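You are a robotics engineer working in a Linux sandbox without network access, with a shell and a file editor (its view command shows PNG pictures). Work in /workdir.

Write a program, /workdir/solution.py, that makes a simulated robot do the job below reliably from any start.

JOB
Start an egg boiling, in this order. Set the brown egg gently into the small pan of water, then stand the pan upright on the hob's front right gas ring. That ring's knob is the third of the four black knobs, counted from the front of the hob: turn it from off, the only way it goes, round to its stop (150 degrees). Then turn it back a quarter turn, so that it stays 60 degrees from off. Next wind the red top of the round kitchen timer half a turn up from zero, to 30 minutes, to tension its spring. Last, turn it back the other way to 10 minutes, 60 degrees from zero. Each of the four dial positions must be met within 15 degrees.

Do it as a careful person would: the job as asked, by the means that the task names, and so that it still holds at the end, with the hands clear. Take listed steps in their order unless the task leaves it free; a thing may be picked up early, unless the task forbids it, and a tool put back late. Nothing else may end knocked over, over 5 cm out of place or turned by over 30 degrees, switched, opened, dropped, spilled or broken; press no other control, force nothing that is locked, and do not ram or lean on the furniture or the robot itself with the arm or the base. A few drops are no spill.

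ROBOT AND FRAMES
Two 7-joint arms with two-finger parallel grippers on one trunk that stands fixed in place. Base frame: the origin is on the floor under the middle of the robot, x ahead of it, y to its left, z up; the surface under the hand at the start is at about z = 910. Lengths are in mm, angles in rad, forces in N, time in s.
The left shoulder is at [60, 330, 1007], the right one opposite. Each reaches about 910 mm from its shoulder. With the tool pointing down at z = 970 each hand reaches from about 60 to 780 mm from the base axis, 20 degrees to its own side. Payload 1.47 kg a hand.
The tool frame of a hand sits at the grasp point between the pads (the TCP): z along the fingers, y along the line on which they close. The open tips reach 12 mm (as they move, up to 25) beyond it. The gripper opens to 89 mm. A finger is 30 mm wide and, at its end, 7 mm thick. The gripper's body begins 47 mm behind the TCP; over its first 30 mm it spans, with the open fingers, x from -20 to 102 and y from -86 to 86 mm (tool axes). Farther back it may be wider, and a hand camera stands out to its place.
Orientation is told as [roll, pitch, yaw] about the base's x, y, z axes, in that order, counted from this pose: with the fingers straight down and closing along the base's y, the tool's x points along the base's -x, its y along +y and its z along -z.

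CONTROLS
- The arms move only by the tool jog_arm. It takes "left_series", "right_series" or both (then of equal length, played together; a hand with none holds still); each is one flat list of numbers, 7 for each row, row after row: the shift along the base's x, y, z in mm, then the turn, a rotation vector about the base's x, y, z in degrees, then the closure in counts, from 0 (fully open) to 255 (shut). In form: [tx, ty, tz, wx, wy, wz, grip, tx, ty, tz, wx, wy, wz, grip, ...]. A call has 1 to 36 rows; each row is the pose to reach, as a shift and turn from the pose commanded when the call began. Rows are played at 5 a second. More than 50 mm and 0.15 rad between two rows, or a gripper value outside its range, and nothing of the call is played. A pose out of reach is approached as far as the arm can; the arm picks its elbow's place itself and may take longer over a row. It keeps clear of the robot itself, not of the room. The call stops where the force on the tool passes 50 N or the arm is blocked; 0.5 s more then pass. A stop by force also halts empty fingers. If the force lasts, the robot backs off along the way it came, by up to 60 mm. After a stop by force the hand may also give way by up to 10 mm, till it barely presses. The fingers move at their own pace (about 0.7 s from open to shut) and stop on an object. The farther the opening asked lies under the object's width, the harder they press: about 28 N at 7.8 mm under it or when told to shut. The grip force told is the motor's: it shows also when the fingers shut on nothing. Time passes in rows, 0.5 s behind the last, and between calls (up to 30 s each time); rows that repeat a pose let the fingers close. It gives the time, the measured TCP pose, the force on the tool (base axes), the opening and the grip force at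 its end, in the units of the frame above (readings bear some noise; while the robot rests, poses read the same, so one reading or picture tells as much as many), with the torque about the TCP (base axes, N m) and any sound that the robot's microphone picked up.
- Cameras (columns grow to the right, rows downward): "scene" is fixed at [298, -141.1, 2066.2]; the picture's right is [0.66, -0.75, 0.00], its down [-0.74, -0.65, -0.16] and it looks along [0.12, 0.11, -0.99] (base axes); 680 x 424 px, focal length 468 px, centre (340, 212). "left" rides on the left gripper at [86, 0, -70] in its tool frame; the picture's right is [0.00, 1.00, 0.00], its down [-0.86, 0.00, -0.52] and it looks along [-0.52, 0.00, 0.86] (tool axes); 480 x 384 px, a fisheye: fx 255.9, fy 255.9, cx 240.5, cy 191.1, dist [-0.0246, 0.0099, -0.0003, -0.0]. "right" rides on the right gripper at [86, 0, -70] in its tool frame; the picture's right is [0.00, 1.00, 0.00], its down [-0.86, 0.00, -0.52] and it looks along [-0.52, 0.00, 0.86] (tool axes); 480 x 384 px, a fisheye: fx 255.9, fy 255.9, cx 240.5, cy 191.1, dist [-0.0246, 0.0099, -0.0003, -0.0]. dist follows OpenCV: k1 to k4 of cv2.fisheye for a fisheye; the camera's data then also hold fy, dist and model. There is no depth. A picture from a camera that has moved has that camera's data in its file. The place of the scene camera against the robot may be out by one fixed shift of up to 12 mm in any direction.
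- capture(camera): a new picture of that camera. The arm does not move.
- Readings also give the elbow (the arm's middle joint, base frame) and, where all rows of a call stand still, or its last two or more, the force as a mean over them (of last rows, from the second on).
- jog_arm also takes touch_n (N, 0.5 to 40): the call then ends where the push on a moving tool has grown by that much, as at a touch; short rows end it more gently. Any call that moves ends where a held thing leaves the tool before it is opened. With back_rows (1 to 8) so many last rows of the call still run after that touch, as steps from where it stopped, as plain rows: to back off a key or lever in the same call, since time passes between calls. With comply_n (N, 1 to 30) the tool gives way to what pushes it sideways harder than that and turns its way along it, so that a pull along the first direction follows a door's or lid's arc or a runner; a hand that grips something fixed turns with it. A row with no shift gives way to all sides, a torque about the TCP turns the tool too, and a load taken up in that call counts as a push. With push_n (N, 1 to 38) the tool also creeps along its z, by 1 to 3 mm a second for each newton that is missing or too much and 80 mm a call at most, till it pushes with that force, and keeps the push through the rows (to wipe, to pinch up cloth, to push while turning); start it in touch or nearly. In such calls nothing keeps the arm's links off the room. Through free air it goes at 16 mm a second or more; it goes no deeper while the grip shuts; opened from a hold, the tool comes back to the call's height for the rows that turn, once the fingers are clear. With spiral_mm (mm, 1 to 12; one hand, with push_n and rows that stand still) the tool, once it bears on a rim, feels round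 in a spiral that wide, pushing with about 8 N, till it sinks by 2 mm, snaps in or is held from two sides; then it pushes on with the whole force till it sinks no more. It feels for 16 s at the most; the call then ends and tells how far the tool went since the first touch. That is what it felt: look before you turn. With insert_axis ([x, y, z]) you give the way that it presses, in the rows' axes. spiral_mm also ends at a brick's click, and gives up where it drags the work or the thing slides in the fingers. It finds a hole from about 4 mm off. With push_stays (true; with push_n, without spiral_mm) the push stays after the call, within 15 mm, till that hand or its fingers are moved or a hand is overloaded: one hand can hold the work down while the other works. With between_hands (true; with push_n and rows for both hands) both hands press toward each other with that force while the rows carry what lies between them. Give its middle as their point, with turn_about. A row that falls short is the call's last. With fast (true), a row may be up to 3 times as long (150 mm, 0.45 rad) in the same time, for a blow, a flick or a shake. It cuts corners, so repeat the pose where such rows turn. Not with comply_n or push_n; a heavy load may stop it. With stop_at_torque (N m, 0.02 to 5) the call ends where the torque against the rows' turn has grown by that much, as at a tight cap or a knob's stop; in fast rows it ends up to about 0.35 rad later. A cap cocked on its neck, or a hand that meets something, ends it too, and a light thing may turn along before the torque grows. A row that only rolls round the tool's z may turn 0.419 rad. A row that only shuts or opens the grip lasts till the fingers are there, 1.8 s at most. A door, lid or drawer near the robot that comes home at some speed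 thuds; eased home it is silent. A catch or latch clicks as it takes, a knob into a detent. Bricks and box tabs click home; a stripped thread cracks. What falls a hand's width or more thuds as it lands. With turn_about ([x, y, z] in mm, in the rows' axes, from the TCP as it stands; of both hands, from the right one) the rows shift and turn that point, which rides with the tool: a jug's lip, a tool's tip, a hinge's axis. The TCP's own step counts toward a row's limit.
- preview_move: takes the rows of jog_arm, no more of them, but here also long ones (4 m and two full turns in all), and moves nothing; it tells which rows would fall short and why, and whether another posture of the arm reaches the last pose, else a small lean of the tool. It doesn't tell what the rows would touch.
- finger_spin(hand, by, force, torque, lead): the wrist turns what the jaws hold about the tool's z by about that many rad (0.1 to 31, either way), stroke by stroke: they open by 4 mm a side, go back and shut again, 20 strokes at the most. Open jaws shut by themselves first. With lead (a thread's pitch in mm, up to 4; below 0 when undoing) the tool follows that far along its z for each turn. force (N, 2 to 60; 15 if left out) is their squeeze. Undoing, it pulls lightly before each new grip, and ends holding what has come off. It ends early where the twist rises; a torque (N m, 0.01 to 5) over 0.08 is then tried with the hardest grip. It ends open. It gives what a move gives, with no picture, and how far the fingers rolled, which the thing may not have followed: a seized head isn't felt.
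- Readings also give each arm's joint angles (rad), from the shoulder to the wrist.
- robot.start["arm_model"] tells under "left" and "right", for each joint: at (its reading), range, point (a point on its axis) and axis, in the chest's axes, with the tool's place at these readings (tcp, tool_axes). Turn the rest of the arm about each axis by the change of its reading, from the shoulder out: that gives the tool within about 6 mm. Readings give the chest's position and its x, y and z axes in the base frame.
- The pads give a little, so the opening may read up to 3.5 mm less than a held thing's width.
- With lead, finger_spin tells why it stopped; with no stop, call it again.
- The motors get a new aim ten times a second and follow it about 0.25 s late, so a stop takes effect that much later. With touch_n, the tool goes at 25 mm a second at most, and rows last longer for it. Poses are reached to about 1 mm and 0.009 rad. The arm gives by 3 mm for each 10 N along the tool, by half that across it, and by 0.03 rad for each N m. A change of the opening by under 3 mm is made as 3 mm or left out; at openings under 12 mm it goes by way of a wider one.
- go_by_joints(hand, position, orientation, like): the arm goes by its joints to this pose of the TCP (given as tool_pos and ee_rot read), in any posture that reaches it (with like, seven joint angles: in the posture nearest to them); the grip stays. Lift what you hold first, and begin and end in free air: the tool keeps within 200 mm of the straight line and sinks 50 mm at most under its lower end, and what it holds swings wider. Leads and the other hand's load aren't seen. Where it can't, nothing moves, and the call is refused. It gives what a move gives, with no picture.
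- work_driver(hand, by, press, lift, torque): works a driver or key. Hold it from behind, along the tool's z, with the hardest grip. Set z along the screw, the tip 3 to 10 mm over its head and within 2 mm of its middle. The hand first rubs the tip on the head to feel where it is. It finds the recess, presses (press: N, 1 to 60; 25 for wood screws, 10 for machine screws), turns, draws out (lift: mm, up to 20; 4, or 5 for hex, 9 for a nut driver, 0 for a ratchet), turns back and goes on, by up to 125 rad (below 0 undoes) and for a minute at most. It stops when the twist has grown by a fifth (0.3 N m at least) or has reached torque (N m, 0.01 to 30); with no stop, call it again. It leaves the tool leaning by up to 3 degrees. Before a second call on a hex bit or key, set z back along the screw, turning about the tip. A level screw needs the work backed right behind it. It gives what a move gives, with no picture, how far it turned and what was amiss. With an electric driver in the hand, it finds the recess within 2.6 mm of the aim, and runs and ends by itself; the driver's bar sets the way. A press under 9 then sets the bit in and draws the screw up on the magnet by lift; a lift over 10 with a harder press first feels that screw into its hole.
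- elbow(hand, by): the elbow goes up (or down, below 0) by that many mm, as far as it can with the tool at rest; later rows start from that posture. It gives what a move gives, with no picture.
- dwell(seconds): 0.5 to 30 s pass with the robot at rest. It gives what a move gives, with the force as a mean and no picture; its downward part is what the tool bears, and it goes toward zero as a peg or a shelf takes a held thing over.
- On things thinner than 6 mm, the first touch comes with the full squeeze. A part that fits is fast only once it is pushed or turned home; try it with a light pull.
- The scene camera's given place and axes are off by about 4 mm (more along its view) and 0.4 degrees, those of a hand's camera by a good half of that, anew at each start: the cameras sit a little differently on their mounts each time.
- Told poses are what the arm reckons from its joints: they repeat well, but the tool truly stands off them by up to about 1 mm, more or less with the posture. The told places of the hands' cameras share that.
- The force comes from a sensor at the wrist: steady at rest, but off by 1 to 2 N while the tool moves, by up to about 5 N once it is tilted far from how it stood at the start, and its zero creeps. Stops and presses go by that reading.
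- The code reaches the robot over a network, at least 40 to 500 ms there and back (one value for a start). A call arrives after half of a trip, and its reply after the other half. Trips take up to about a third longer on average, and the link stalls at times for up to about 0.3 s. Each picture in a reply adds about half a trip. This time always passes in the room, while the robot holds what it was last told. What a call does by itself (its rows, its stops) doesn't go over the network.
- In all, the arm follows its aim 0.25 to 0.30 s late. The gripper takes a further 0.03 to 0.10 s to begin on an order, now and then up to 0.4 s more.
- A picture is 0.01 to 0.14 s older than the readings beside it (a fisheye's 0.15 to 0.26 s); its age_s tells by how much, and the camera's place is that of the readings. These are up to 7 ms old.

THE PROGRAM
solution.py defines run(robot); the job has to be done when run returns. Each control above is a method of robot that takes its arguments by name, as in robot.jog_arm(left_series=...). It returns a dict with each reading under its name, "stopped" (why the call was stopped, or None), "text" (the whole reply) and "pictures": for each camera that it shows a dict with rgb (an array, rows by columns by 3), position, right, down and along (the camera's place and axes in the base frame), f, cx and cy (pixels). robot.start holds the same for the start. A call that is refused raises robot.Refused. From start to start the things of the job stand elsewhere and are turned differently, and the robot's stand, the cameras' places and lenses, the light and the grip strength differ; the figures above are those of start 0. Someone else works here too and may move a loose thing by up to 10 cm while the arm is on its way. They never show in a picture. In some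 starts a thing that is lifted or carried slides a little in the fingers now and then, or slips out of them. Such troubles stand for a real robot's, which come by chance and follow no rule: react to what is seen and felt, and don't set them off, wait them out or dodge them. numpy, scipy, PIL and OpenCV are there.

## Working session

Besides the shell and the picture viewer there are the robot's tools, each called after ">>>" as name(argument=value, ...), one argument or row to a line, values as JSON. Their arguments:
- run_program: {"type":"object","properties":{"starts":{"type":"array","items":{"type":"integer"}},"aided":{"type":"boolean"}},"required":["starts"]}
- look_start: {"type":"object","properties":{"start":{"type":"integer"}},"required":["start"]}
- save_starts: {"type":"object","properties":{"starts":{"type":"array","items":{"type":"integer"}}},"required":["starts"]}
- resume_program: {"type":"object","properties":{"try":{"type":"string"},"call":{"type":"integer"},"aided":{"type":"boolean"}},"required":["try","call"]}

Start 0 reads:
clock: 0.0
left_tool_pos: [334.6, 204.1, 1269.7]
left_ee_rot: [0.0, 0.0, 0.0]
left_wrist_force: [0.0, 0.0, 0.0]
left_torque: [0.0, 0.0, 0.0]
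left_gripper_width: 88.9
left_gripper_force: 0.0
left_joint angles: [1.278, -0.435, -0.501, 1.47, -0.229, 2.047, -2.433]
left_elbow: [61.0, 414.9, 1292.2]
right_tool_pos: [358.1, -157.6, 1194.1]
right_ee_rot: [-0.002, 0.002, 0.0]
right_wrist_force: [0.0, 0.0, 0.0]
right_torque: [0.0, 0.0, 0.0]
right_gripper_width: 88.9
right_gripper_force: 0.0
right_joint angles: [1.148, -0.407, -0.433, 1.731, -0.171, 1.784, -2.431]
right_elbow: [50.0, -405.0, 1295.0]
chest position: [0.1, -0.1, 1007.1]
chest axes: [[1.0, -0.0002, 0.0], [0.0002, 1.0, 0.0], [0.0, 0.0, 1.0]]
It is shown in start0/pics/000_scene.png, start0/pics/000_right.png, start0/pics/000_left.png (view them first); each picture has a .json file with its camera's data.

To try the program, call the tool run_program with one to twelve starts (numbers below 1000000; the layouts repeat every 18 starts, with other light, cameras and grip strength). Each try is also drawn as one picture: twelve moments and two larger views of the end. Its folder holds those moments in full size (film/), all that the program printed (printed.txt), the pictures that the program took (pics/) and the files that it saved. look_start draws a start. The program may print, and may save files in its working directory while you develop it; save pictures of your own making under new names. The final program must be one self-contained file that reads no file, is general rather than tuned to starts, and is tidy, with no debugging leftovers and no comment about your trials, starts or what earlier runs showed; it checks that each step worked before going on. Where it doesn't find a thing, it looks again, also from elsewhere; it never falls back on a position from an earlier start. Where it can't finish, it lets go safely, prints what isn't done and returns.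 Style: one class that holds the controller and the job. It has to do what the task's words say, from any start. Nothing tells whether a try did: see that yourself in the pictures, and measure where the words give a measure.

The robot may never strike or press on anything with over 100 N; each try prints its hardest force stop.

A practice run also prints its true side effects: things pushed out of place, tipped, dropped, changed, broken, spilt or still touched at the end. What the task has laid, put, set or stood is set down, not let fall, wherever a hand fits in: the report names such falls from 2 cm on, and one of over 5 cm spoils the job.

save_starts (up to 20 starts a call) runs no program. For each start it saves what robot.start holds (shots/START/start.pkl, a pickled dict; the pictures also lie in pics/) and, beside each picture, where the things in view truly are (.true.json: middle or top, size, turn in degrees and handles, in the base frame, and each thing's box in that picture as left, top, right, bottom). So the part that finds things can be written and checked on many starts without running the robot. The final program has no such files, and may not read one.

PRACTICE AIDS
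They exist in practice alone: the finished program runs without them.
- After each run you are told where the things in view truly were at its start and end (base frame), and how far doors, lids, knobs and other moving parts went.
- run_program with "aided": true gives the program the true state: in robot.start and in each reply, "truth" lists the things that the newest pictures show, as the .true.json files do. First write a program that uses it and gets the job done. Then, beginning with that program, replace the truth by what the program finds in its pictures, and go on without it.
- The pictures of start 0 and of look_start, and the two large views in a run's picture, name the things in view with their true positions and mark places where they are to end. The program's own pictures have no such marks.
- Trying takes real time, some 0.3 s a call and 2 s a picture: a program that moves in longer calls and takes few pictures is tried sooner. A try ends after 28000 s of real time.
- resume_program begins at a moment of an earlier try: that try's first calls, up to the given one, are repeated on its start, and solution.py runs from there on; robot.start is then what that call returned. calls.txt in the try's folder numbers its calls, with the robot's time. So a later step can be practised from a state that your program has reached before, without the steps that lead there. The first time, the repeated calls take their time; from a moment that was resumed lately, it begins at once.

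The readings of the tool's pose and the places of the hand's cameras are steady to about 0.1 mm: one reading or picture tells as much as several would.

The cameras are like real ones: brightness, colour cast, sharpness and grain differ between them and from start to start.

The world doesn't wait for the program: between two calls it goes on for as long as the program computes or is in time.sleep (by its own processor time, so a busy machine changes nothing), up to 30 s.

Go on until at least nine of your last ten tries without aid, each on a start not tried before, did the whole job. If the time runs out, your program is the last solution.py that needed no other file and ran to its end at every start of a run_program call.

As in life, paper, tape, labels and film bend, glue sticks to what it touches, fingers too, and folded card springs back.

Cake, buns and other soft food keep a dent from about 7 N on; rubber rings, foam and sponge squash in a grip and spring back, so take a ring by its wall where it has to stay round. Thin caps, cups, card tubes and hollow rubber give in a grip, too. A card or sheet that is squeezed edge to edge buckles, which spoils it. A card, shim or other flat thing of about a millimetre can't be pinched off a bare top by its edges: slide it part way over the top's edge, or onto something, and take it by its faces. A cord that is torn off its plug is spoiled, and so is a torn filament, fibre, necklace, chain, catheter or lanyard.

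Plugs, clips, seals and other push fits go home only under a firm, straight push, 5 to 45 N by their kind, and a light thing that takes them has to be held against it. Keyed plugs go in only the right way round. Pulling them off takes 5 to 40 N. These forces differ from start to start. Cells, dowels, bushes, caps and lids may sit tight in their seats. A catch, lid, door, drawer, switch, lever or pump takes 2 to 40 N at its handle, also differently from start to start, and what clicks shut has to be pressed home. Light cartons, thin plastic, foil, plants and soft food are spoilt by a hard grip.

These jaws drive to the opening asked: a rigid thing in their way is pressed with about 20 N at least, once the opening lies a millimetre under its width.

```bash
cd /workdir; ls -laR . | head -50; cat start0/pics/*.json; nproc; free -g; python3 -V; python3 -c "import cv2, scipy, numpy; print(cv2.__version__, scipy.__version__, numpy.__version__)"; pip list 2>/dev/null
```

```text
.:
total 16
drwxr-xr-x  4 agent agent 4096 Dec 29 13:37 .
drwxr-xr-x 22 root  root  4096 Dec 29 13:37 ..
drwxr-xr-x  2 agent agent 4096 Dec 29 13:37 pics
drwxr-xr-x  3 agent agent 4096 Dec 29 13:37 start0

./pics:
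total 8
drwxr-xr-x 2 agent agent 4096 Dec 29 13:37 .
drwxr-xr-x 4 agent agent 4096 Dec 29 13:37 ..

./start0:
total 12
drwxr-xr-x 3 agent agent 4096 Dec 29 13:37 .
drwxr-xr-x 4 agent agent 4096 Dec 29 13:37 ..
drwxr-xr-x 2 agent agent 4096 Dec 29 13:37 pics

./start0/pics:
total 988
drwxr-xr-x 2 agent agent   4096 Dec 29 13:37 .
drwxr-xr-x 3 agent agent   4096 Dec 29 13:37 ..
-rw-r--r-- 1 agent agent    269 Jan  1  1970 000_left.json
-rw-r--r-- 1 agent agent 291563 Jan  1  1970 000_left.png
-rw-r--r-- 1 agent agent    269 Jan  1  1970 000_right.json
-rw-r--r-- 1 agent agent 261377 Jan  1  1970 000_right.png
-rw-r--r-- 1 agent agent    197 Jan  1  1970 000_scene.json
-rw-r--r-- 1 agent agent 432782 Jan  1  1970 000_scene.png
{"position": [248.2, 203.6, 1340.4], "right": [0.0015, 1.0, 0.0007], "down": [0.8564, -0.0016, 0.5163], "along": [0.5163, -0.0002, -0.8564], "f": 255.9, "cx": 240.5, "cy": 191.1, "fy": 255.9, "dist": [-0.0246, 0.0099, -0.0003, -0.0], "model": "fisheye", "age_s": 0.231}{"position": [271.9, -158.1, 1264.8], "right": [0.0009, 1.0, -0.0011], "down": [0.8572, -0.0003, 0.515], "along": [0.515, -0.0014, -0.8572], "f": 255.9, "cx": 240.5, "cy": 191.1, "fy": 255.9, "dist": [-0.0246, 0.0099, -0.0003, -0.0], "model": "fisheye", "age_s": 0.197}{"position": [298.0, -141.1, 2066.2], "right": [0.6624, -0.7491, 0.0], "down": [-0.7391, -0.6536, -0.1633], "along": [0.1223, 0.1082, -0.9866], "f": 468.3, "cx": 340.0, "cy": 212.0, "age_s": 0.027}2
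               total        used        free      shared  buff/cache   available
Mem:               3           0           3           0           0           3
Swap:              0           0           0
Python 3.13.15
4.12.0 1.16.1 2.3.5
```

View /workdir/start0/pics/000_scene.png

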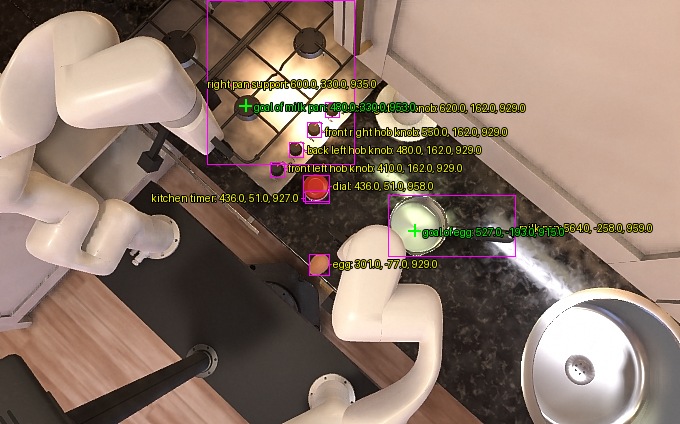

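View /workdir/start0/pics/000_right.png

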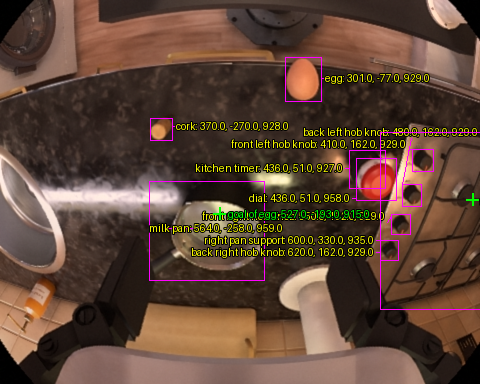

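View /workdir/start0/pics/000_left.png

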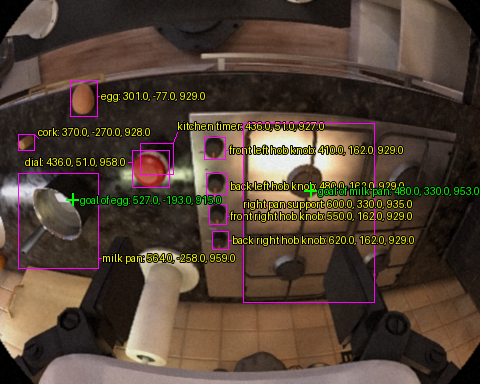

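>>> save_starts(
  starts=[0,1,2,3,4,5,6,7,8,9,10,11,12,13,14,15,16,17],
)

```text
shots/0: start.pkl, pics/000_scene.true.json, pics/000_right.true.json, pics/000_left.true.json
shots/1: start.pkl, pics/000_scene.true.json, pics/000_right.true.json, pics/000_left.true.json
start 2: the simulator could not run this start; take another
shots/3: start.pkl, pics/000_scene.true.json, pics/000_right.true.json, pics/000_left.true.json
shots/4: start.pkl, pics/000_scene.true.json, pics/000_right.true.json, pics/000_left.true.json
shots/5: start.pkl, pics/000_scene.true.json, pics/000_right.true.json, pics/000_left.true.json
shots/6: start.pkl, pics/000_scene.true.json, pics/000_right.true.json, pics/000_left.true.json
shots/7: start.pkl, pics/000_scene.true.json, pics/000_right.true.json, pics/000_left.true.json
shots/8: start.pkl, pics/000_scene.true.json, pics/000_right.true.json, pics/000_left.true.json
shots/9: start.pkl, pics/000_scene.true.json, pics/000_right.true.json, pics/000_left.true.json
shots/10: start.pkl, pics/000_scene.true.json, pics/000_right.true.json, pics/000_left.true.json
shots/11: start.pkl, pics/000_scene.true.json, pics/000_right.true.json, pics/000_left.true.json
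shots/12: start.pkl, pics/000_scene.true.json, pics/000_right.true.json, pics/000_left.true.json
shots/13: start.pkl, pics/000_scene.true.json, pics/000_right.true.json, pics/000_left.true.json
shots/14: start.pkl, pics/000_scene.true.json, pics/000_right.true.json, pics/000_left.true.json
shots/15: start.pkl, pics/000_scene.true.json, pics/000_right.true.json, pics/000_left.true.json
shots/16: start.pkl, pics/000_scene.true.json, pics/000_right.true.json, pics/000_left.true.json
shots/17: start.pkl, pics/000_scene.true.json, pics/000_right.true.json, pics/000_left.true.json
```

```bash
cd /workdir; ls shots/0 shots/0/pics; cat shots/0/pics/000_scene.true.json; echo; cat shots/0/pics/000_right.true.json; echo; python3 -c "
import pickle
d=pickle.load(open('shots/0/start.pkl','rb'))
for k,v in d.items():
    if k=='pictures':
        for c,p in v.items(): print(c,{a:(b if a!='rgb' else b.shape) for a,b in p.items()})
    else: print(k,repr(v))
"
```

```text
shots/0:
pics
start.pkl

shots/0/pics:
000_left.json
000_left.png
000_left.true.json
000_right.json
000_right.png
000_right.true.json
000_scene.json
000_scene.png
000_scene.true.json
{"time_s": 0.0, "things": [{"name": "egg", "centre": [301.0, -77.0, 929.0], "size": [43.0, 43.0, 57.0], "yaw": -93.0, "tilt": 98, "foot_top_z": [898.0, 961.0], "box": [309, 254, 329, 275]}, {"name": "milk pan", "top": [527.0, -193.0, 915.0], "size": [93.0, 93.0], "yaw": -58.0}, {"name": "milk pan", "centre": [564.0, -258.0, 959.0], "size": [288.0, 145.0, 98.0], "yaw": -58.0, "tilt": 0, "foot_top_z": [910.0, 1008.0], "handles": [[613.0, -328.0, 986.0]], "box": [388, 195, 515, 256]}, {"name": "front right gas ring", "top": [480.0, 330.0, 953.0], "size": [200.0, 200.0], "yaw": -90.0}, {"name": "front right hob knob", "centre": [550.0, 162.0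, 929.0], "handles": [[550.0, 162.0, 934.0]], "moves": "turns", "axis": [0.0, 0.0, -1.0], "pivot": [550.0, 162.0, 917.0], "now": 0.0, "shut_open": [0.0, 150.0], "box": [307, 122, 321, 137]}, {"name": "dial", "centre": [436.0, 51.0, 958.0], "moves": "turns", "axis": [0.0, 0.0, -1.0], "pivot": [436.0, 51.0, 949.0], "now": 0.0, "shut_open": [0.0, 355.0], "box": [303, 175, 329, 201]}, {"name": "cork", "centre": [370.0, -270.0, 928.0], "size": [22.0, 22.0, 36.0], "yaw": -90.0, "tilt": 0, "foot_top_z": [910.0, 946.0]}, {"name": "kitchen timer", "centre": [436.0, 51.0, 927.0], "size": [62.0, 62.0, 34.0], "yaw": -70.0, "tilt": 0, "foot_top_z": [910.0, 944.0], "box": [305, 191, 329, 203]}, {"name": "front left hob knob", "centre": [410.0, 162.0, 929.0], "handles": [[410.0, 162.0, 934.0]], "moves": "turns", "axis": [0.0, 0.0, -1.0], "pivot": [410.0, 162.0, 917.0], "now": 0.0, "shut_open": [0.0, 150.0], "box": [270, 162, 284, 177]}, {"name": "back left hob knob", "centre": [480.0, 162.0, 929.0], "handles": [[480.0, 162.0, 934.0]], "moves": "turns", "axis": [0.0, 0.0, -1.0], "pivot": [480.0, 162.0, 917.0], "now": 0.0, "shut_open": [0.0, 150.0], "box": [289, 142, 303, 157]}, {"name": "right pan support", "centre": [600.0, 330.0, 935.0], "size": [234.0, 472.0, 36.0], "yaw": -90.0, "tilt": 0, "foot_top_z": [917.0, 953.0], "box": [207, 0, 354, 164]}, {"name": "back right hob knob", "centre": [620.0, 162.0, 929.0], "handles": [[620.0, 162.0, 934.0]], "moves": "turns", "axis": [0.0, 0.0, -1.0], "pivot": [620.0, 162.0, 917.0], "now": 0.0, "shut_open": [0.0, 150.0], "box": [325, 102, 339, 117]}]}
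{"time_s": 0.0, "things": [{"name": "egg", "centre": [301.0, -77.0, 929.0], "size": [43.0, 43.0, 57.0], "yaw": -93.0, "tilt": 98, "foot_top_z": [898.0, 961.0], "box": [285, 57, 321, 101]}, {"name": "milk pan", "top": [527.0, -193.0, 915.0], "size": [93.0, 93.0], "yaw": -58.0}, {"name": "milk pan", "centre": [564.0, -258.0, 959.0], "size": [288.0, 145.0, 98.0], "yaw": -58.0, "tilt": 0, "foot_top_z": [910.0, 1008.0], "handles": [[613.0, -328.0, 986.0]], "box": [149, 181, 264, 280]}, {"name": "front right gas ring", "top": [480.0, 330.0, 953.0], "size": [200.0, 200.0], "yaw": -90.0}, {"name": "front right hob knob", "centre": [550.0, 162.0, 929.0], "handles": [[550.0, 162.0, 934.0]], "moves": "turns", "axis": [0.0, 0.0, -1.0], "pivot": [550.0, 162.0, 917.0], "now": 0.0, "shut_open": [0.0, 150.0], "box": [391, 214, 410, 234]}, {"name": "dial", "centre": [436.0, 51.0, 958.0], "moves": "turns", "axis": [0.0, 0.0, -1.0], "pivot": [436.0, 51.0, 949.0], "now": 0.0, "shut_open": [0.0, 355.0], "box": [356, 158, 396, 200]}, {"name": "cork", "centre": [370.0, -270.0, 928.0], "size": [22.0, 22.0, 36.0], "yaw": -90.0, "tilt": 0, "foot_top_z": [910.0, 946.0], "box": [150, 118, 172, 140]}, {"name": "kitchen timer", "centre": [436.0, 51.0, 927.0], "size": [62.0, 62.0, 34.0], "yaw": -70.0, "tilt": 0, "foot_top_z": [910.0, 944.0], "box": [349, 150, 385, 188]}, {"name": "front left hob knob", "centre": [410.0, 162.0, 929.0], "handles": [[410.0, 162.0, 934.0]], "moves": "turns", "axis": [0.0, 0.0, -1.0], "pivot": [410.0, 162.0, 917.0], "now": 0.0, "shut_open": [0.0, 150.0], "box": [412, 149, 433, 171]}, {"name": "back left hob knob", "centre": [480.0, 162.0, 929.0], "handles": [[480.0, 162.0, 934.0]], "moves": "turns", "axis": [0.0, 0.0, -1.0], "pivot": [480.0, 162.0, 917.0], "now": 0.0, "shut_open":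 [0.0, 150.0], "box": [402, 184, 421, 206]}, {"name": "right pan support", "centre": [600.0, 330.0, 935.0], "size": [234.0, 472.0, 36.0], "yaw": -90.0, "tilt": 0, "foot_top_z": [917.0, 953.0], "box": [380, 132, 508, 309]}, {"name": "back right hob knob", "centre": [620.0, 162.0, 929.0], "handles": [[620.0, 162.0, 934.0]], "moves": "turns", "axis": [0.0, 0.0, -1.0], "pivot": [620.0, 162.0, 917.0], "now": 0.0, "shut_open": [0.0, 150.0], "box": [380, 240, 398, 260]}]}
stopped None
text 'clock: 0.0\nleft_tool_pos: [334.6, 204.1, 1269.7]\nleft_ee_rot: [0.0, 0.0, 0.0]\nleft_wrist_force: [0.0, 0.0, 0.0]\nleft_torque: [0.0, 0.0, 0.0]\nleft_gripper_width: 88.9\nleft_gripper_force: 0.0\nleft_joint angles: [1.278, -0.435, -0.501, 1.47, -0.229, 2.047, -2.433]\nleft_elbow: [61.0, 414.9, 1292.2]\nright_tool_pos: [358.1, -157.6, 1194.1]\nright_ee_rot: [-0.002, 0.002, 0.0]\nright_wrist_force: [0.0, 0.0, 0.0]\nright_torque: [0.0, 0.0, 0.0]\nright_gripper_width: 88.9\nright_gripper_force: 0.0\nright_joint angles: [1.148, -0.407, -0.433, 1.731, -0.171, 1.784, -2.431]\nright_elbow: [50.0, -405.0, 1295.0]\nchest position: [0.1, -0.1, 1007.1]\nchest axes: [[1.0, -0.0002, 0.0], [0.0002, 1.0, 0.0], [0.0, 0.0, 1.0]]'
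clock 0.0
left_tool_pos [334.6, 204.1, 1269.7]
left_ee_rot [0.0, 0.0, 0.0]
left_wrist_force [0.0, 0.0, 0.0]
left_torque [0.0, 0.0, 0.0]
left_gripper_width 88.9
left_gripper_force 0.0
left_joint angles [1.278, -0.435, -0.501, 1.47, -0.229, 2.047, -2.433]
left_elbow [61.0, 414.9, 1292.2]
right_tool_pos [358.1, -157.6, 1194.1]
right_ee_rot [-0.002, 0.002, 0.0]
right_wrist_force [0.0, 0.0, 0.0]
right_torque [0.0, 0.0, 0.0]
right_gripper_width 88.9
right_gripper_force 0.0
right_joint angles [1.148, -0.407, -0.433, 1.731, -0.171, 1.784, -2.431]
right_elbow [50.0, -405.0, 1295.0]
chest position [0.1, -0.1, 1007.1]
chest axes [[1.0, -0.0002, 0.0], [0.0002, 1.0, 0.0], [0.0, 0.0, 1.0]]
scene {'position': array([ 298. , -141.1, 2066.2]), 'right': array([ 0.6624, -0.7491,  0.    ]), 'down': array([-0.7391, -0.6536, -0.1633]), 'along': array([ 0.1223,  0.1082, -0.9866]), 'f': 468.3, 'cx': 340.0, 'cy': 212.0, 'age_s': 0.027, 'rgb': (424, 680, 3)}
right {'position': array([ 271.9, -158.1, 1264.8]), 'right': array([ 9.0e-04,  1.0e+00, -1.1e-03]), 'down': array([ 8.572e-01, -3.000e-04,  5.150e-01]), 'along': array([ 0.515 , -0.0014, -0.8572]), 'f': 255.9, 'cx': 240.5, 'cy': 191.1, 'fy': 255.9, 'dist': array([-0.0246,  0.0099, -0.0003, -0.    ]), 'model': 'fisheye', 'age_s': 0.197, 'rgb': (384, 480, 3)}
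left {'position': array([ 248.2,  203.6, 1340.4]), 'right': array([1.5e-03, 1.0e+00, 7.0e-04]), 'down': array([ 0.8564, -0.0016,  0.5163]), 'along': array([ 5.163e-01, -2.000e-04, -8.564e-01]), 'f': 255.9, 'cx': 240.5, 'cy': 191.1, 'fy': 255.9, 'dist': array([-0.0246,  0.0099, -0.0003, -0.    ]), 'model': 'fisheye', 'age_s': 0.231, 'rgb': (384, 480, 3)}
arm_model {'left': {'at': [1.27671, -0.43476, -0.50178, 1.46957, -0.22951, 2.04797, -2.43351], 'range': [[-3.05433, 3.05433], [-2.02458, 2.05949], [-3.05433, 3.05433], [-0.05236, 3.15905], [-3.05433, 3.05433], [-1.65806, 3.10669], [-3.05433, 3.05433]], 'point': [[60.0, 330.0, 0.0], [60.0, 330.0, 0.0], [24.2, 448.1, 265.7], [60.5, 415.5, 285.1], [276.8, 253.6, 509.4], [276.8, 253.6, 509.4], [334.5, 204.1, 412.4]], 'axis': [[0.0, 0.0, -1.0], [0.9571, 0.2899, 0.0], [0.1221, -0.4032, -0.907], [0.7127, 0.6716, -0.2026], [-0.6749, 0.5777, -0.459], [0.6505, 0.7595, -0.0005], [0.0006, 0.0002, 1.0]], 'slides': [False, False, False, False, False, False, False], 'tcp': [334.4, 204.1, 262.6], 'tool_axes': [[-1.0, 0.0001, 0.0006], [0.0001, 1.0, -0.0002], [-0.0006, -0.0002, -1.0]]}, 'right': {'at': [1.14843, -0.40719, -0.43354, 1.73102, -0.17104, 1.78303, -2.43142], 'range': [[-3.05433, 3.05433], [-2.02458, 2.05949], [-3.05433, 3.05433], [-0.05236, 3.15905], [-3.05433, 3.05433], [-1.65806, 3.10669], [-3.05433, 3.05433]], 'point': [[60.0, -330.0, 0.0], [60.0, -330.0, 0.0], [12.4, -435.8, 269.0], [50.5, -405.0, 287.9], [300.9, -206.9, 434.0], [300.9, -206.9, 434.0], [358.4, -157.4, 336.8]], 'axis': [[0.0, 0.0, 1.0], [-0.9121, 0.41, 0.0], [-0.1624, -0.3612, 0.9182], [-0.6696, 0.7238, 0.1664], [0.7414, 0.6379, 0.2084], [-0.6522, 0.758, -0.0001], [-0.0017, -0.0015, -1.0]], 'slides': [False, False, False, False, False, False, False], 'tcp':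 [358.1, -157.7, 187.0], 'tool_axes': [[-1.0, -0.0004, 0.0017], [-0.0004, 1.0, -0.0015], [-0.0017, -0.0015, -1.0]]}}
```

```bash
cd /workdir; mkdir -p dev; cat > dev/summ.py <<'E'
import json,glob,pickle,os,sys
import numpy as np
def truth(s):
    T={}
    for c in ('scene','right','left'):
        for t in json.load(open(f'shots/{s}/pics/000_{c}.true.json'))['things']:
            n=t['name']+('_top' if 'top' in t else '')
            T.setdefault(n,t)
    return T
if __name__=='__main__':
  for s in sorted(int(x) for x in os.listdir('shots')):
    if not os.path.exists(f'shots/{s}/start.pkl'): continue
    d=pickle.load(open(f'shots/{s}/start.pkl','rb'))
    T=truth(s)
    print('---',s,d['left_tool_pos'],d['right_tool_pos'],d['pictures']['scene']['position'],d['pictures']['scene']['f'],d['chest position'])
    for n,t in T.items():
        if 'knob' in n and 'front right' not in n: continue
        print('   ',n,t.get('centre',t.get('top')),t.get('size'),t.get('yaw'),t.get('tilt'),t.get('handles'),t.get('foot_top_z'),t.get('now'))
E
python3 dev/summ.py
```

```text
--- 0 [334.6, 204.1, 1269.7] [358.1, -157.6, 1194.1] [ 298.  -141.1 2066.2] 468.3 [0.1, -0.1, 1007.1]
    egg [301.0, -77.0, 929.0] [43.0, 43.0, 57.0] -93.0 98 None [898.0, 961.0] None
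    milk pan_top [527.0, -193.0, 915.0] [93.0, 93.0] -58.0 None None None None
    milk pan [564.0, -258.0, 959.0] [288.0, 145.0, 98.0] -58.0 0 [[613.0, -328.0, 986.0]] [910.0, 1008.0] None
    front right gas ring_top [480.0, 330.0, 953.0] [200.0, 200.0] -90.0 None None None None
    front right hob knob [550.0, 162.0, 929.0] None None None [[550.0, 162.0, 934.0]] None 0.0
    dial [436.0, 51.0, 958.0] None None None None None 0.0
    cork [370.0, -270.0, 928.0] [22.0, 22.0, 36.0] -90.0 0 None [910.0, 946.0] None
    kitchen timer [436.0, 51.0, 927.0] [62.0, 62.0, 34.0] -70.0 0 None [910.0, 944.0] None
    right pan support [600.0, 330.0, 935.0] [234.0, 472.0, 36.0] -90.0 0 None [917.0, 953.0] None
--- 1 [355.6, 164.1, 1210.9] [351.3, -172.8, 1267.2] [ 506.5 -435.5 2304.5] 582.5 [-0.0, -0.1, 1007.2]
    egg [375.0, -216.0, 929.0] [43.0, 43.0, 57.0] 3.0 98 None [898.0, 961.0] None
    milk pan_top [548.0, -279.0, 915.0] [93.0, 93.0] 6.0 None None None None
    milk pan [623.0, -275.0, 959.0] [288.0, 145.0, 98.0] 6.0 0 [[707.0, -262.0, 986.0]] [910.0, 1008.0] None
    front right gas ring_top [530.0, 280.0, 953.0] [200.0, 200.0] -90.0 None None None None
    front right hob knob [600.0, 112.0, 929.0] None None None [[600.0, 112.0, 934.0]] None 0.0
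    dial [603.0, -104.0, 958.0] None None None None None 0.0
    cork [420.0, -320.0, 928.0] [22.0, 22.0, 36.0] -90.0 0 None [910.0, 946.0] None
    oven temperature dial [340.0, 265.0, 819.0] None None None [[337.0, 265.0, 819.0]] None 0.0
    right pan support [650.0, 280.0, 935.0] [234.0, 472.0, 36.0] -90.0 0 None [917.0, 953.0] None
    kitchen timer [603.0, -104.0, 927.0] [62.0, 62.0, 34.0] -51.0 0 None [910.0, 944.0] None
--- 3 [378.2, 102.6, 1212.6] [349.3, -177.4, 1186.7] [ 438.6 -123.  2056.7] 449.5 [0.1, 0.0, 1007.1]
    egg [399.0, -125.0, 930.0] [43.0, 43.0, 57.0] -30.0 94 None [900.0, 960.0] None
    milk pan_top [563.0, -244.0, 915.0] [93.0, 93.0] -83.0 None None None None
    milk pan [569.0, -319.0, 959.0] [288.0, 145.0, 98.0] -83.0 0 [[584.0, -403.0, 986.0]] [910.0, 1008.0] None
    front right gas ring_top [480.0, 280.0, 953.0] [200.0, 200.0] -90.0 None None None None
    front right hob knob [550.0, 112.0, 929.0] None None None [[550.0, 112.0, 934.0]] None 0.0
    dial [366.0, -75.0, 958.0] None None None None None 0.0
    kitchen timer [366.0, -75.0, 927.0] [62.0, 62.0, 34.0] 79.0 0 None [910.0, 944.0] None
    cork [370.0, -320.0, 928.0] [22.0, 22.0, 36.0] -90.0 0 None [910.0, 946.0] None
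    right pan support [600.0, 280.0, 935.0] [234.0, 472.0, 36.0] -90.0 0 None [917.0, 953.0] None
    kitchen roll [750.0, -33.0, 1042.0] [88.0, 88.0, 240.0] -90.0 0 None [922.0, 1162.0] None
--- 4 [372.5, 123.5, 1217.3] [349.9, -175.8, 1257.3] [ 284.9   89.3 2009. ] 526.7 [-0.0, -0.0, 1007.1]
    egg [408.0, -216.0, 929.0] [43.0, 43.0, 57.0] 47.0 109 None [898.0, 961.0] None
    milk pan_top [543.0, -237.0, 915.0] [93.0, 93.0] -7.0 None None None None
    milk pan [617.0, -250.0, 959.0] [288.0, 145.0, 98.0] -7.0 0 [[702.0, -257.0, 986.0]] [910.0, 1008.0] None
    front right gas ring_top [530.0, 280.0, 953.0] [200.0, 200.0] -90.0 None None None None
    front right hob knob [600.0, 112.0, 929.0] None None None [[600.0, 112.0, 934.0]] None 0.0
    dial [550.0, -30.0, 958.0] None None None None None 0.0
    cork [420.0, -320.0, 928.0] [22.0, 22.0, 36.0] -90.0 0 None [910.0, 946.0] None
    kitchen timer [550.0, -30.0, 927.0] [62.0, 62.0, 34.0] 125.0 0 None [910.0, 944.0] None
    right pan support [650.0, 280.0, 935.0] [234.0, 472.0, 36.0] -90.0 0 None [917.0, 953.0] None
    oven temperature dial [340.0, 265.0, 819.0] None None None [[337.0, 265.0, 819.0]] None 0.0
--- 5 [306.5, 93.7, 1255.5] [352.6, -171.4, 1248.5] [ 441.9 -159.5 2024.9] 439.5 [0.1, -0.1, 1006.9]
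    egg [448.0, -194.0, 929.0] [43.0, 43.0, 57.0] -111.0 107 None [892.0, 966.0] None
    milk pan_top [540.0, -280.0, 915.0] [93.0, 93.0] -90.0 None None None None
    milk pan [536.0, -355.0, 959.0] [288.0, 145.0, 98.0] -90.0 0 [[540.0, -440.0, 986.0]] [910.0, 1008.0] None
    front right gas ring_top [480.0, 230.0, 953.0] [200.0, 200.0] -90.0 None None None None
    front right hob knob [550.0, 62.0, 929.0] None None None [[550.0, 62.0, 934.0]] None 0.0
    dial [610.0, -148.0, 958.0] None None None None None 0.0
    cork [370.0, -370.0, 928.0] [22.0, 22.0, 36.0] -90.0 0 None [910.0, 946.0] None
    kitchen timer [610.0, -148.0, 927.0] [62.0, 62.0, 34.0] -167.0 0 None [910.0, 944.0] None
--- 6 [311.6, 73.1, 1272.3] [324.1, -218.5, 1272.0] [ 319.1  163.5 1995.6] 478.4 [0.2, -0.2, 1007.0]
    egg [423.0, -278.0, 929.0] [43.0, 43.0, 57.0] 53.0 102 None [895.0, 964.0] None
    milk pan_top [676.0, -263.0, 915.0] [93.0, 93.0] -176.0 None None None None
    milk pan [601.0, -264.0, 959.0] [288.0, 145.0, 98.0] -176.0 0 [[516.0, -273.0, 986.0]] [910.0, 1008.0] None
    front right gas ring_top [530.0, 230.0, 953.0] [200.0, 200.0] -90.0 None None None None
    front right hob knob [600.0, 62.0, 929.0] None None None [[600.0, 62.0, 934.0]] None 0.0
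    dial [367.0, -96.0, 958.0] None None None None None 0.0
    kitchen timer [367.0, -96.0, 927.0] [62.0, 62.0, 34.0] -90.0 0 None [910.0, 944.0] None
    cork [420.0, -370.0, 928.0] [22.0, 22.0, 36.0] -90.0 0 None [910.0, 946.0] None
--- 7 [301.8, 109.0, 1272.1] [364.7, -142.1, 1194.6] [ 336.3  320.8 1955.6] 421.4 [-0.0, 0.1, 1007.1]
    egg [477.0, -138.0, 930.0] [43.0, 43.0, 57.0] 158.0 90 None [901.0, 959.0] None
    milk pan_top [590.0, -230.0, 915.0] [93.0, 93.0] -90.0 None None None None
    milk pan [586.0, -305.0, 959.0] [288.0, 145.0, 98.0] -90.0 0 [[590.0, -390.0, 986.0]] [910.0, 1008.0] None
    front right gas ring_top [530.0, 280.0, 953.0] [200.0, 200.0] -90.0 None None None None
    front right hob knob [600.0, 112.0, 929.0] None None None [[600.0, 112.0, 934.0]] None 0.0
    dial [590.0, -98.0, 958.0] None None None None None 0.0
    cork [420.0, -320.0, 928.0] [22.0, 22.0, 36.0] -90.0 0 None [910.0, 946.0] None
    kitchen timer [590.0, -98.0, 927.0] [62.0, 62.0, 34.0] -23.0 0 None [910.0, 944.0] None
--- 8 [356.7, 161.8, 1205.0] [360.9, -152.3, 1216.3] [ 253.5  271.  2008.1] 436.7 [-0.1, -0.2, 1007.1]
    egg [352.0, -192.0, 930.0] [43.0, 43.0, 57.0] 149.0 94 None [900.0, 960.0] None
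    milk pan_top [540.0, -180.0, 915.0] [93.0, 93.0] -90.0 None None None None
    milk pan [536.0, -255.0, 959.0] [288.0, 145.0, 98.0] -90.0 0 [[540.0, -340.0, 986.0]] [910.0, 1008.0] None
    front right gas ring_top [480.0, 330.0, 953.0] [200.0, 200.0] -90.0 None None None None
    front right hob knob [550.0, 162.0, 929.0] None None None [[550.0, 162.0, 934.0]] None 0.0
    dial [432.0, -61.0, 958.0] None None None None None 0.0
    kitchen timer [432.0, -61.0, 927.0] [62.0, 62.0, 34.0] -97.0 0 None [910.0, 944.0] None
    cork [370.0, -270.0, 928.0] [22.0, 22.0, 36.0] -90.0 0 None [910.0, 946.0] None
    right pan support [600.0, 330.0, 935.0] [234.0, 472.0, 36.0] -90.0 0 None [917.0, 953.0] None
    kitchen roll [750.0, 17.0, 1042.0] [88.0, 88.0, 240.0] -90.0 0 None [922.0, 1162.0] None
--- 9 [378.2, 101.9, 1187.6] [298.3, -117.1, 1275.9] [ 502.8 -348.2 2032.4] 494.8 [0.0, 0.0, 1007.1]
    egg [357.0, -239.0, 929.0] [43.0, 43.0, 57.0] -1.0 102 None [895.0, 964.0] None
    milk pan_top [643.0, -250.0, 915.0] [93.0, 93.0] -116.0 None None None None
    milk pan [607.0, -316.0, 959.0] [288.0, 145.0, 98.0] -116.0 0 [[573.0, -394.0, 986.0]] [910.0, 1008.0] None
    front right gas ring_top [530.0, 280.0, 953.0] [200.0, 200.0] -90.0 None None None None
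    front right hob knob [600.0, 112.0, 929.0] None None None [[600.0, 112.0, 934.0]] None 0.0
    dial [411.0, -67.0, 958.0] None None None None None 0.0
    kitchen timer [411.0, -67.0, 927.0] [62.0, 62.0, 34.0] 61.0 0 None [910.0, 944.0] None
    oven temperature dial [340.0, 265.0, 819.0] None None None [[337.0, 265.0, 819.0]] None 0.0
    right pan support [650.0, 280.0, 935.0] [234.0, 472.0, 36.0] -90.0 0 None [917.0, 953.0] None
    cork [420.0, -320.0, 928.0] [22.0, 22.0, 36.0] -90.0 0 None [910.0, 946.0] None
--- 10 [373.0, 120.0, 1231.9] [298.3, -117.3, 1270.3] [ 294.4 -315.1 1984.6] 525.3 [-0.0, -0.1, 1007.0]
    egg [496.0, -178.0, 929.0] [43.0, 43.0, 57.0] 114.0 102 None [895.0, 964.0] None
    milk pan_top [592.0, -258.0, 915.0] [93.0, 93.0] -23.0 None None None None
    milk pan [660.0, -290.0, 959.0] [288.0, 145.0, 98.0] -23.0 0 [[739.0, -321.0, 986.0]] [910.0, 1008.0] None
    front right gas ring_top [530.0, 280.0, 953.0] [200.0, 200.0] -90.0 None None None None
    front right hob knob [600.0, 112.0, 929.0] None None None [[600.0, 112.0, 934.0]] None 0.0
    dial [608.0, -107.0, 958.0] None None None None None 0.0
    cork [420.0, -320.0, 928.0] [22.0, 22.0, 36.0] -90.0 0 None [910.0, 946.0] None
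    right pan support [650.0, 280.0, 935.0] [234.0, 472.0, 36.0] -90.0 0 None [917.0, 953.0] None
    oven temperature dial [340.0, 265.0, 819.0] None None None [[337.0, 265.0, 819.0]] None 0.0
    kitchen timer [608.0, -107.0, 927.0] [62.0, 62.0, 34.0] 156.0 0 None [910.0, 944.0] None
--- 11 [305.4, 96.7, 1263.8] [290.0, -136.6, 1293.3] [ 384.3 -143.3 2035.8] 582.5 [-0.1, 0.0, 1006.9]
    egg [306.0, -225.0, 929.0] [43.0, 43.0, 57.0] -11.0 109 None [898.0, 961.0] None
    milk pan_top [540.0, -230.0, 915.0] [93.0, 93.0] -90.0 None None None None
    milk pan [536.0, -305.0, 959.0] [288.0, 145.0, 98.0] -90.0 0 [[540.0, -390.0, 986.0]] [910.0, 1008.0] None
    front right gas ring_top [480.0, 280.0, 953.0] [200.0, 200.0] -90.0 None None None None
    front right hob knob [550.0, 112.0, 929.0] None None None [[550.0, 112.0, 934.0]] None 0.0
    dial [510.0, -32.0, 958.0] None None None None None 0.0
    kitchen timer [510.0, -32.0, 927.0] [62.0, 62.0, 34.0] -78.0 0 None [910.0, 944.0] None
    cork [370.0, -320.0, 928.0] [22.0, 22.0, 36.0] -90.0 0 None [910.0, 946.0] None
--- 12 [355.6, 164.8, 1209.1] [289.8, -137.8, 1284.3] [ 432.6 -105.6 2050. ] 447.5 [-0.1, -0.0, 1006.9]
    egg [406.0, -225.0, 929.0] [43.0, 43.0, 57.0] 90.0 98 None [898.0, 961.0] None
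    milk pan_top [566.0, -216.0, 915.0] [93.0, 93.0] -80.0 None None None None
    milk pan [575.0, -290.0, 959.0] [288.0, 145.0, 98.0] -80.0 0 [[593.0, -374.0, 986.0]] [910.0, 1008.0] None
    front right gas ring_top [530.0, 280.0, 953.0] [200.0, 200.0] -90.0 None None None None
    front right hob knob [600.0, 112.0, 929.0] None None None [[600.0, 112.0, 934.0]] None 0.0
    dial [394.0, -31.0, 958.0] None None None None None 0.0
    kitchen timer [394.0, -31.0, 927.0] [62.0, 62.0, 34.0] 78.0 0 None [910.0, 944.0] None
    oven temperature dial [340.0, 265.0, 819.0] None None None [[337.0, 265.0, 819.0]] None 0.0
    right pan support [650.0, 280.0, 935.0] [234.0, 472.0, 36.0] -90.0 0 None [917.0, 953.0] None
    cork [420.0, -320.0, 928.0] [22.0, 22.0, 36.0] -90.0 0 None [910.0, 946.0] None
--- 13 [365.3, 140.5, 1235.0] [320.3, -224.5, 1187.8] [ 450.  -165.7 2046.3] 491.5 [0.0, 0.2, 1007.0]
    egg [334.0, -269.0, 929.0] [43.0, 43.0, 57.0] 22.0 98 None [898.0, 961.0] None
    milk pan_top [549.0, -303.0, 915.0] [93.0, 93.0] -10.0 None None None None
    milk pan [622.0, -319.0, 959.0] [288.0, 145.0, 98.0] -10.0 0 [[707.0, -330.0, 986.0]] [910.0, 1008.0] None
    front right gas ring_top [530.0, 230.0, 953.0] [200.0, 200.0] -90.0 None None None None
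    front right hob knob [600.0, 62.0, 929.0] None None None [[600.0, 62.0, 934.0]] None 0.0
    dial [462.0, -150.0, 958.0] None None None None None 0.0
    kitchen timer [462.0, -150.0, 927.0] [62.0, 62.0, 34.0] -62.0 0 None [910.0, 944.0] None
    cork [420.0, -370.0, 928.0] [22.0, 22.0, 36.0] -90.0 0 None [910.0, 946.0] None
    right pan support [650.0, 230.0, 935.0] [234.0, 472.0, 36.0] -90.0 0 None [917.0, 953.0] None
    oven temperature dial [340.0, 215.0, 819.0] None None None [[337.0, 215.0, 819.0]] None 0.0
--- 14 [355.0, 166.2, 1192.1] [355.3, -164.4, 1188.0] [ 432.5 -355.3 1971.4] 510.5 [-0.1, -0.0, 1007.0]
    egg [421.0, -131.0, 929.0] [43.0, 43.0, 57.0] 173.0 109 None [898.0, 961.0] None
    milk pan_top [581.0, -253.0, 915.0] [93.0, 93.0] 7.0 None None None None
    milk pan [656.0, -248.0, 959.0] [288.0, 145.0, 98.0] 7.0 0 [[740.0, -234.0, 986.0]] [910.0, 1008.0] None
    front right gas ring_top [530.0, 280.0, 953.0] [200.0, 200.0] -90.0 None None None None
    front right hob knob [600.0, 112.0, 929.0] None None None [[600.0, 112.0, 934.0]] None 0.0
    dial [649.0, -82.0, 958.0] None None None None None 0.0
    cork [420.0, -320.0, 928.0] [22.0, 22.0, 36.0] -90.0 0 None [910.0, 946.0] None
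    oven temperature dial [340.0, 265.0, 819.0] None None None [[337.0, 265.0, 819.0]] None 0.0
    kitchen timer [649.0, -82.0, 927.0] [62.0, 62.0, 34.0] -109.0 0 None [910.0, 944.0] None
    right pan support [650.0, 280.0, 935.0] [234.0, 472.0, 36.0] -90.0 0 None [917.0, 953.0] None
--- 15 [349.7, 176.2, 1213.0] [361.9, -150.9, 1217.2] [  83.4  422.9 2267.7] 582.5 [0.0, -0.1, 1007.0]
    egg [356.0, -119.0, 929.0] [43.0, 43.0, 57.0] -139.0 98 None [898.0, 961.0] None
    milk pan_top [624.0, -252.0, 915.0] [93.0, 93.0] -178.0 None None None None
    milk pan [549.0, -251.0, 959.0] [288.0, 145.0, 98.0] -178.0 0 [[464.0, -258.0, 986.0]] [910.0, 1008.0] None
    front right gas ring_top [480.0, 280.0, 953.0] [200.0, 200.0] -90.0 None None None None
    front right hob knob [550.0, 112.0, 929.0] None None None [[550.0, 112.0, 934.0]] None 0.0
    dial [432.0, -31.0, 958.0] None None None None None 0.0
    kitchen timer [432.0, -31.0, 927.0] [62.0, 62.0, 34.0] 86.0 0 None [910.0, 944.0] None
    cork [370.0, -320.0, 928.0] [22.0, 22.0, 36.0] -90.0 0 None [910.0, 946.0] None
    right pan support [600.0, 280.0, 935.0] [234.0, 472.0, 36.0] -90.0 0 None [917.0, 953.0] None
    kitchen roll [750.0, -33.0, 1042.0] [88.0, 88.0, 240.0] -90.0 0 None [922.0, 1162.0] None
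--- 16 [300.7, 110.3, 1260.9] [357.4, -160.7, 1186.3] [ 369.4  203.5 1994.5] 438.6 [-0.0, -0.2, 1007.1]
    egg [442.0, -167.0, 931.0] [43.0, 43.0, 57.0] -105.0 95 None [905.0, 957.0] None
    milk pan_top [590.0, -280.0, 915.0] [93.0, 93.0] -90.0 None None None None
    milk pan [586.0, -355.0, 959.0] [288.0, 145.0, 98.0] -90.0 0 [[590.0, -440.0, 986.0]] [910.0, 1008.0] None
    front right gas ring_top [530.0, 230.0, 953.0] [200.0, 200.0] -90.0 None None None None
    front right hob knob [600.0, 62.0, 929.0] None None None [[600.0, 62.0, 934.0]] None 0.0
    dial [406.0, -124.0, 958.0] None None None None None 0.0
    kitchen timer [406.0, -124.0, 927.0] [62.0, 62.0, 34.0] -60.0 0 None [910.0, 944.0] None
    cork [420.0, -370.0, 928.0] [22.0, 22.0, 36.0] -90.0 0 None [910.0, 946.0] None
--- 17 [303.6, 101.8, 1264.3] [355.8, -164.1, 1248.9] [ 349.   290.1 1980.8] 458.8 [-0.0, -0.2, 1007.0]
    egg [397.0, -139.0, 930.0] [43.0, 43.0, 57.0] 160.0 90 None [901.0, 959.0] None
    milk pan_top [564.0, -196.0, 915.0] [93.0, 93.0] -89.0 None None None None
    milk pan [562.0, -271.0, 959.0] [288.0, 145.0, 98.0] -89.0 0 [[567.0, -356.0, 986.0]] [910.0, 1008.0] None
    front right gas ring_top [530.0, 280.0, 953.0] [200.0, 200.0] -90.0 None None None None
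    front right hob knob [600.0, 112.0, 929.0] None None None [[600.0, 112.0, 934.0]] None 0.0
    dial [430.0, -237.0, 958.0] None None None None None 0.0
    kitchen timer [430.0, -237.0, 927.0] [62.0, 62.0, 34.0] 177.0 0 None [910.0, 944.0] None
    cork [420.0, -320.0, 928.0] [22.0, 22.0, 36.0] -90.0 0 None [910.0, 946.0] None
```

```bash
cd /workdir; python3 -c "
from PIL import Image
import os
ss=[s for s in range(18) if s!=2]
for k in range(3):
    W=Image.new('RGB',(680*2,424*3))
    for i,s in enumerate(ss[k*6:k*6+6]):
        W.paste(Image.open(f'shots/{s}/pics/000_scene.png'),((i%2)*680,(i//2)*424))
    W.save(f'dev/sc{k}.png')
"
```

```text
(no output)
```

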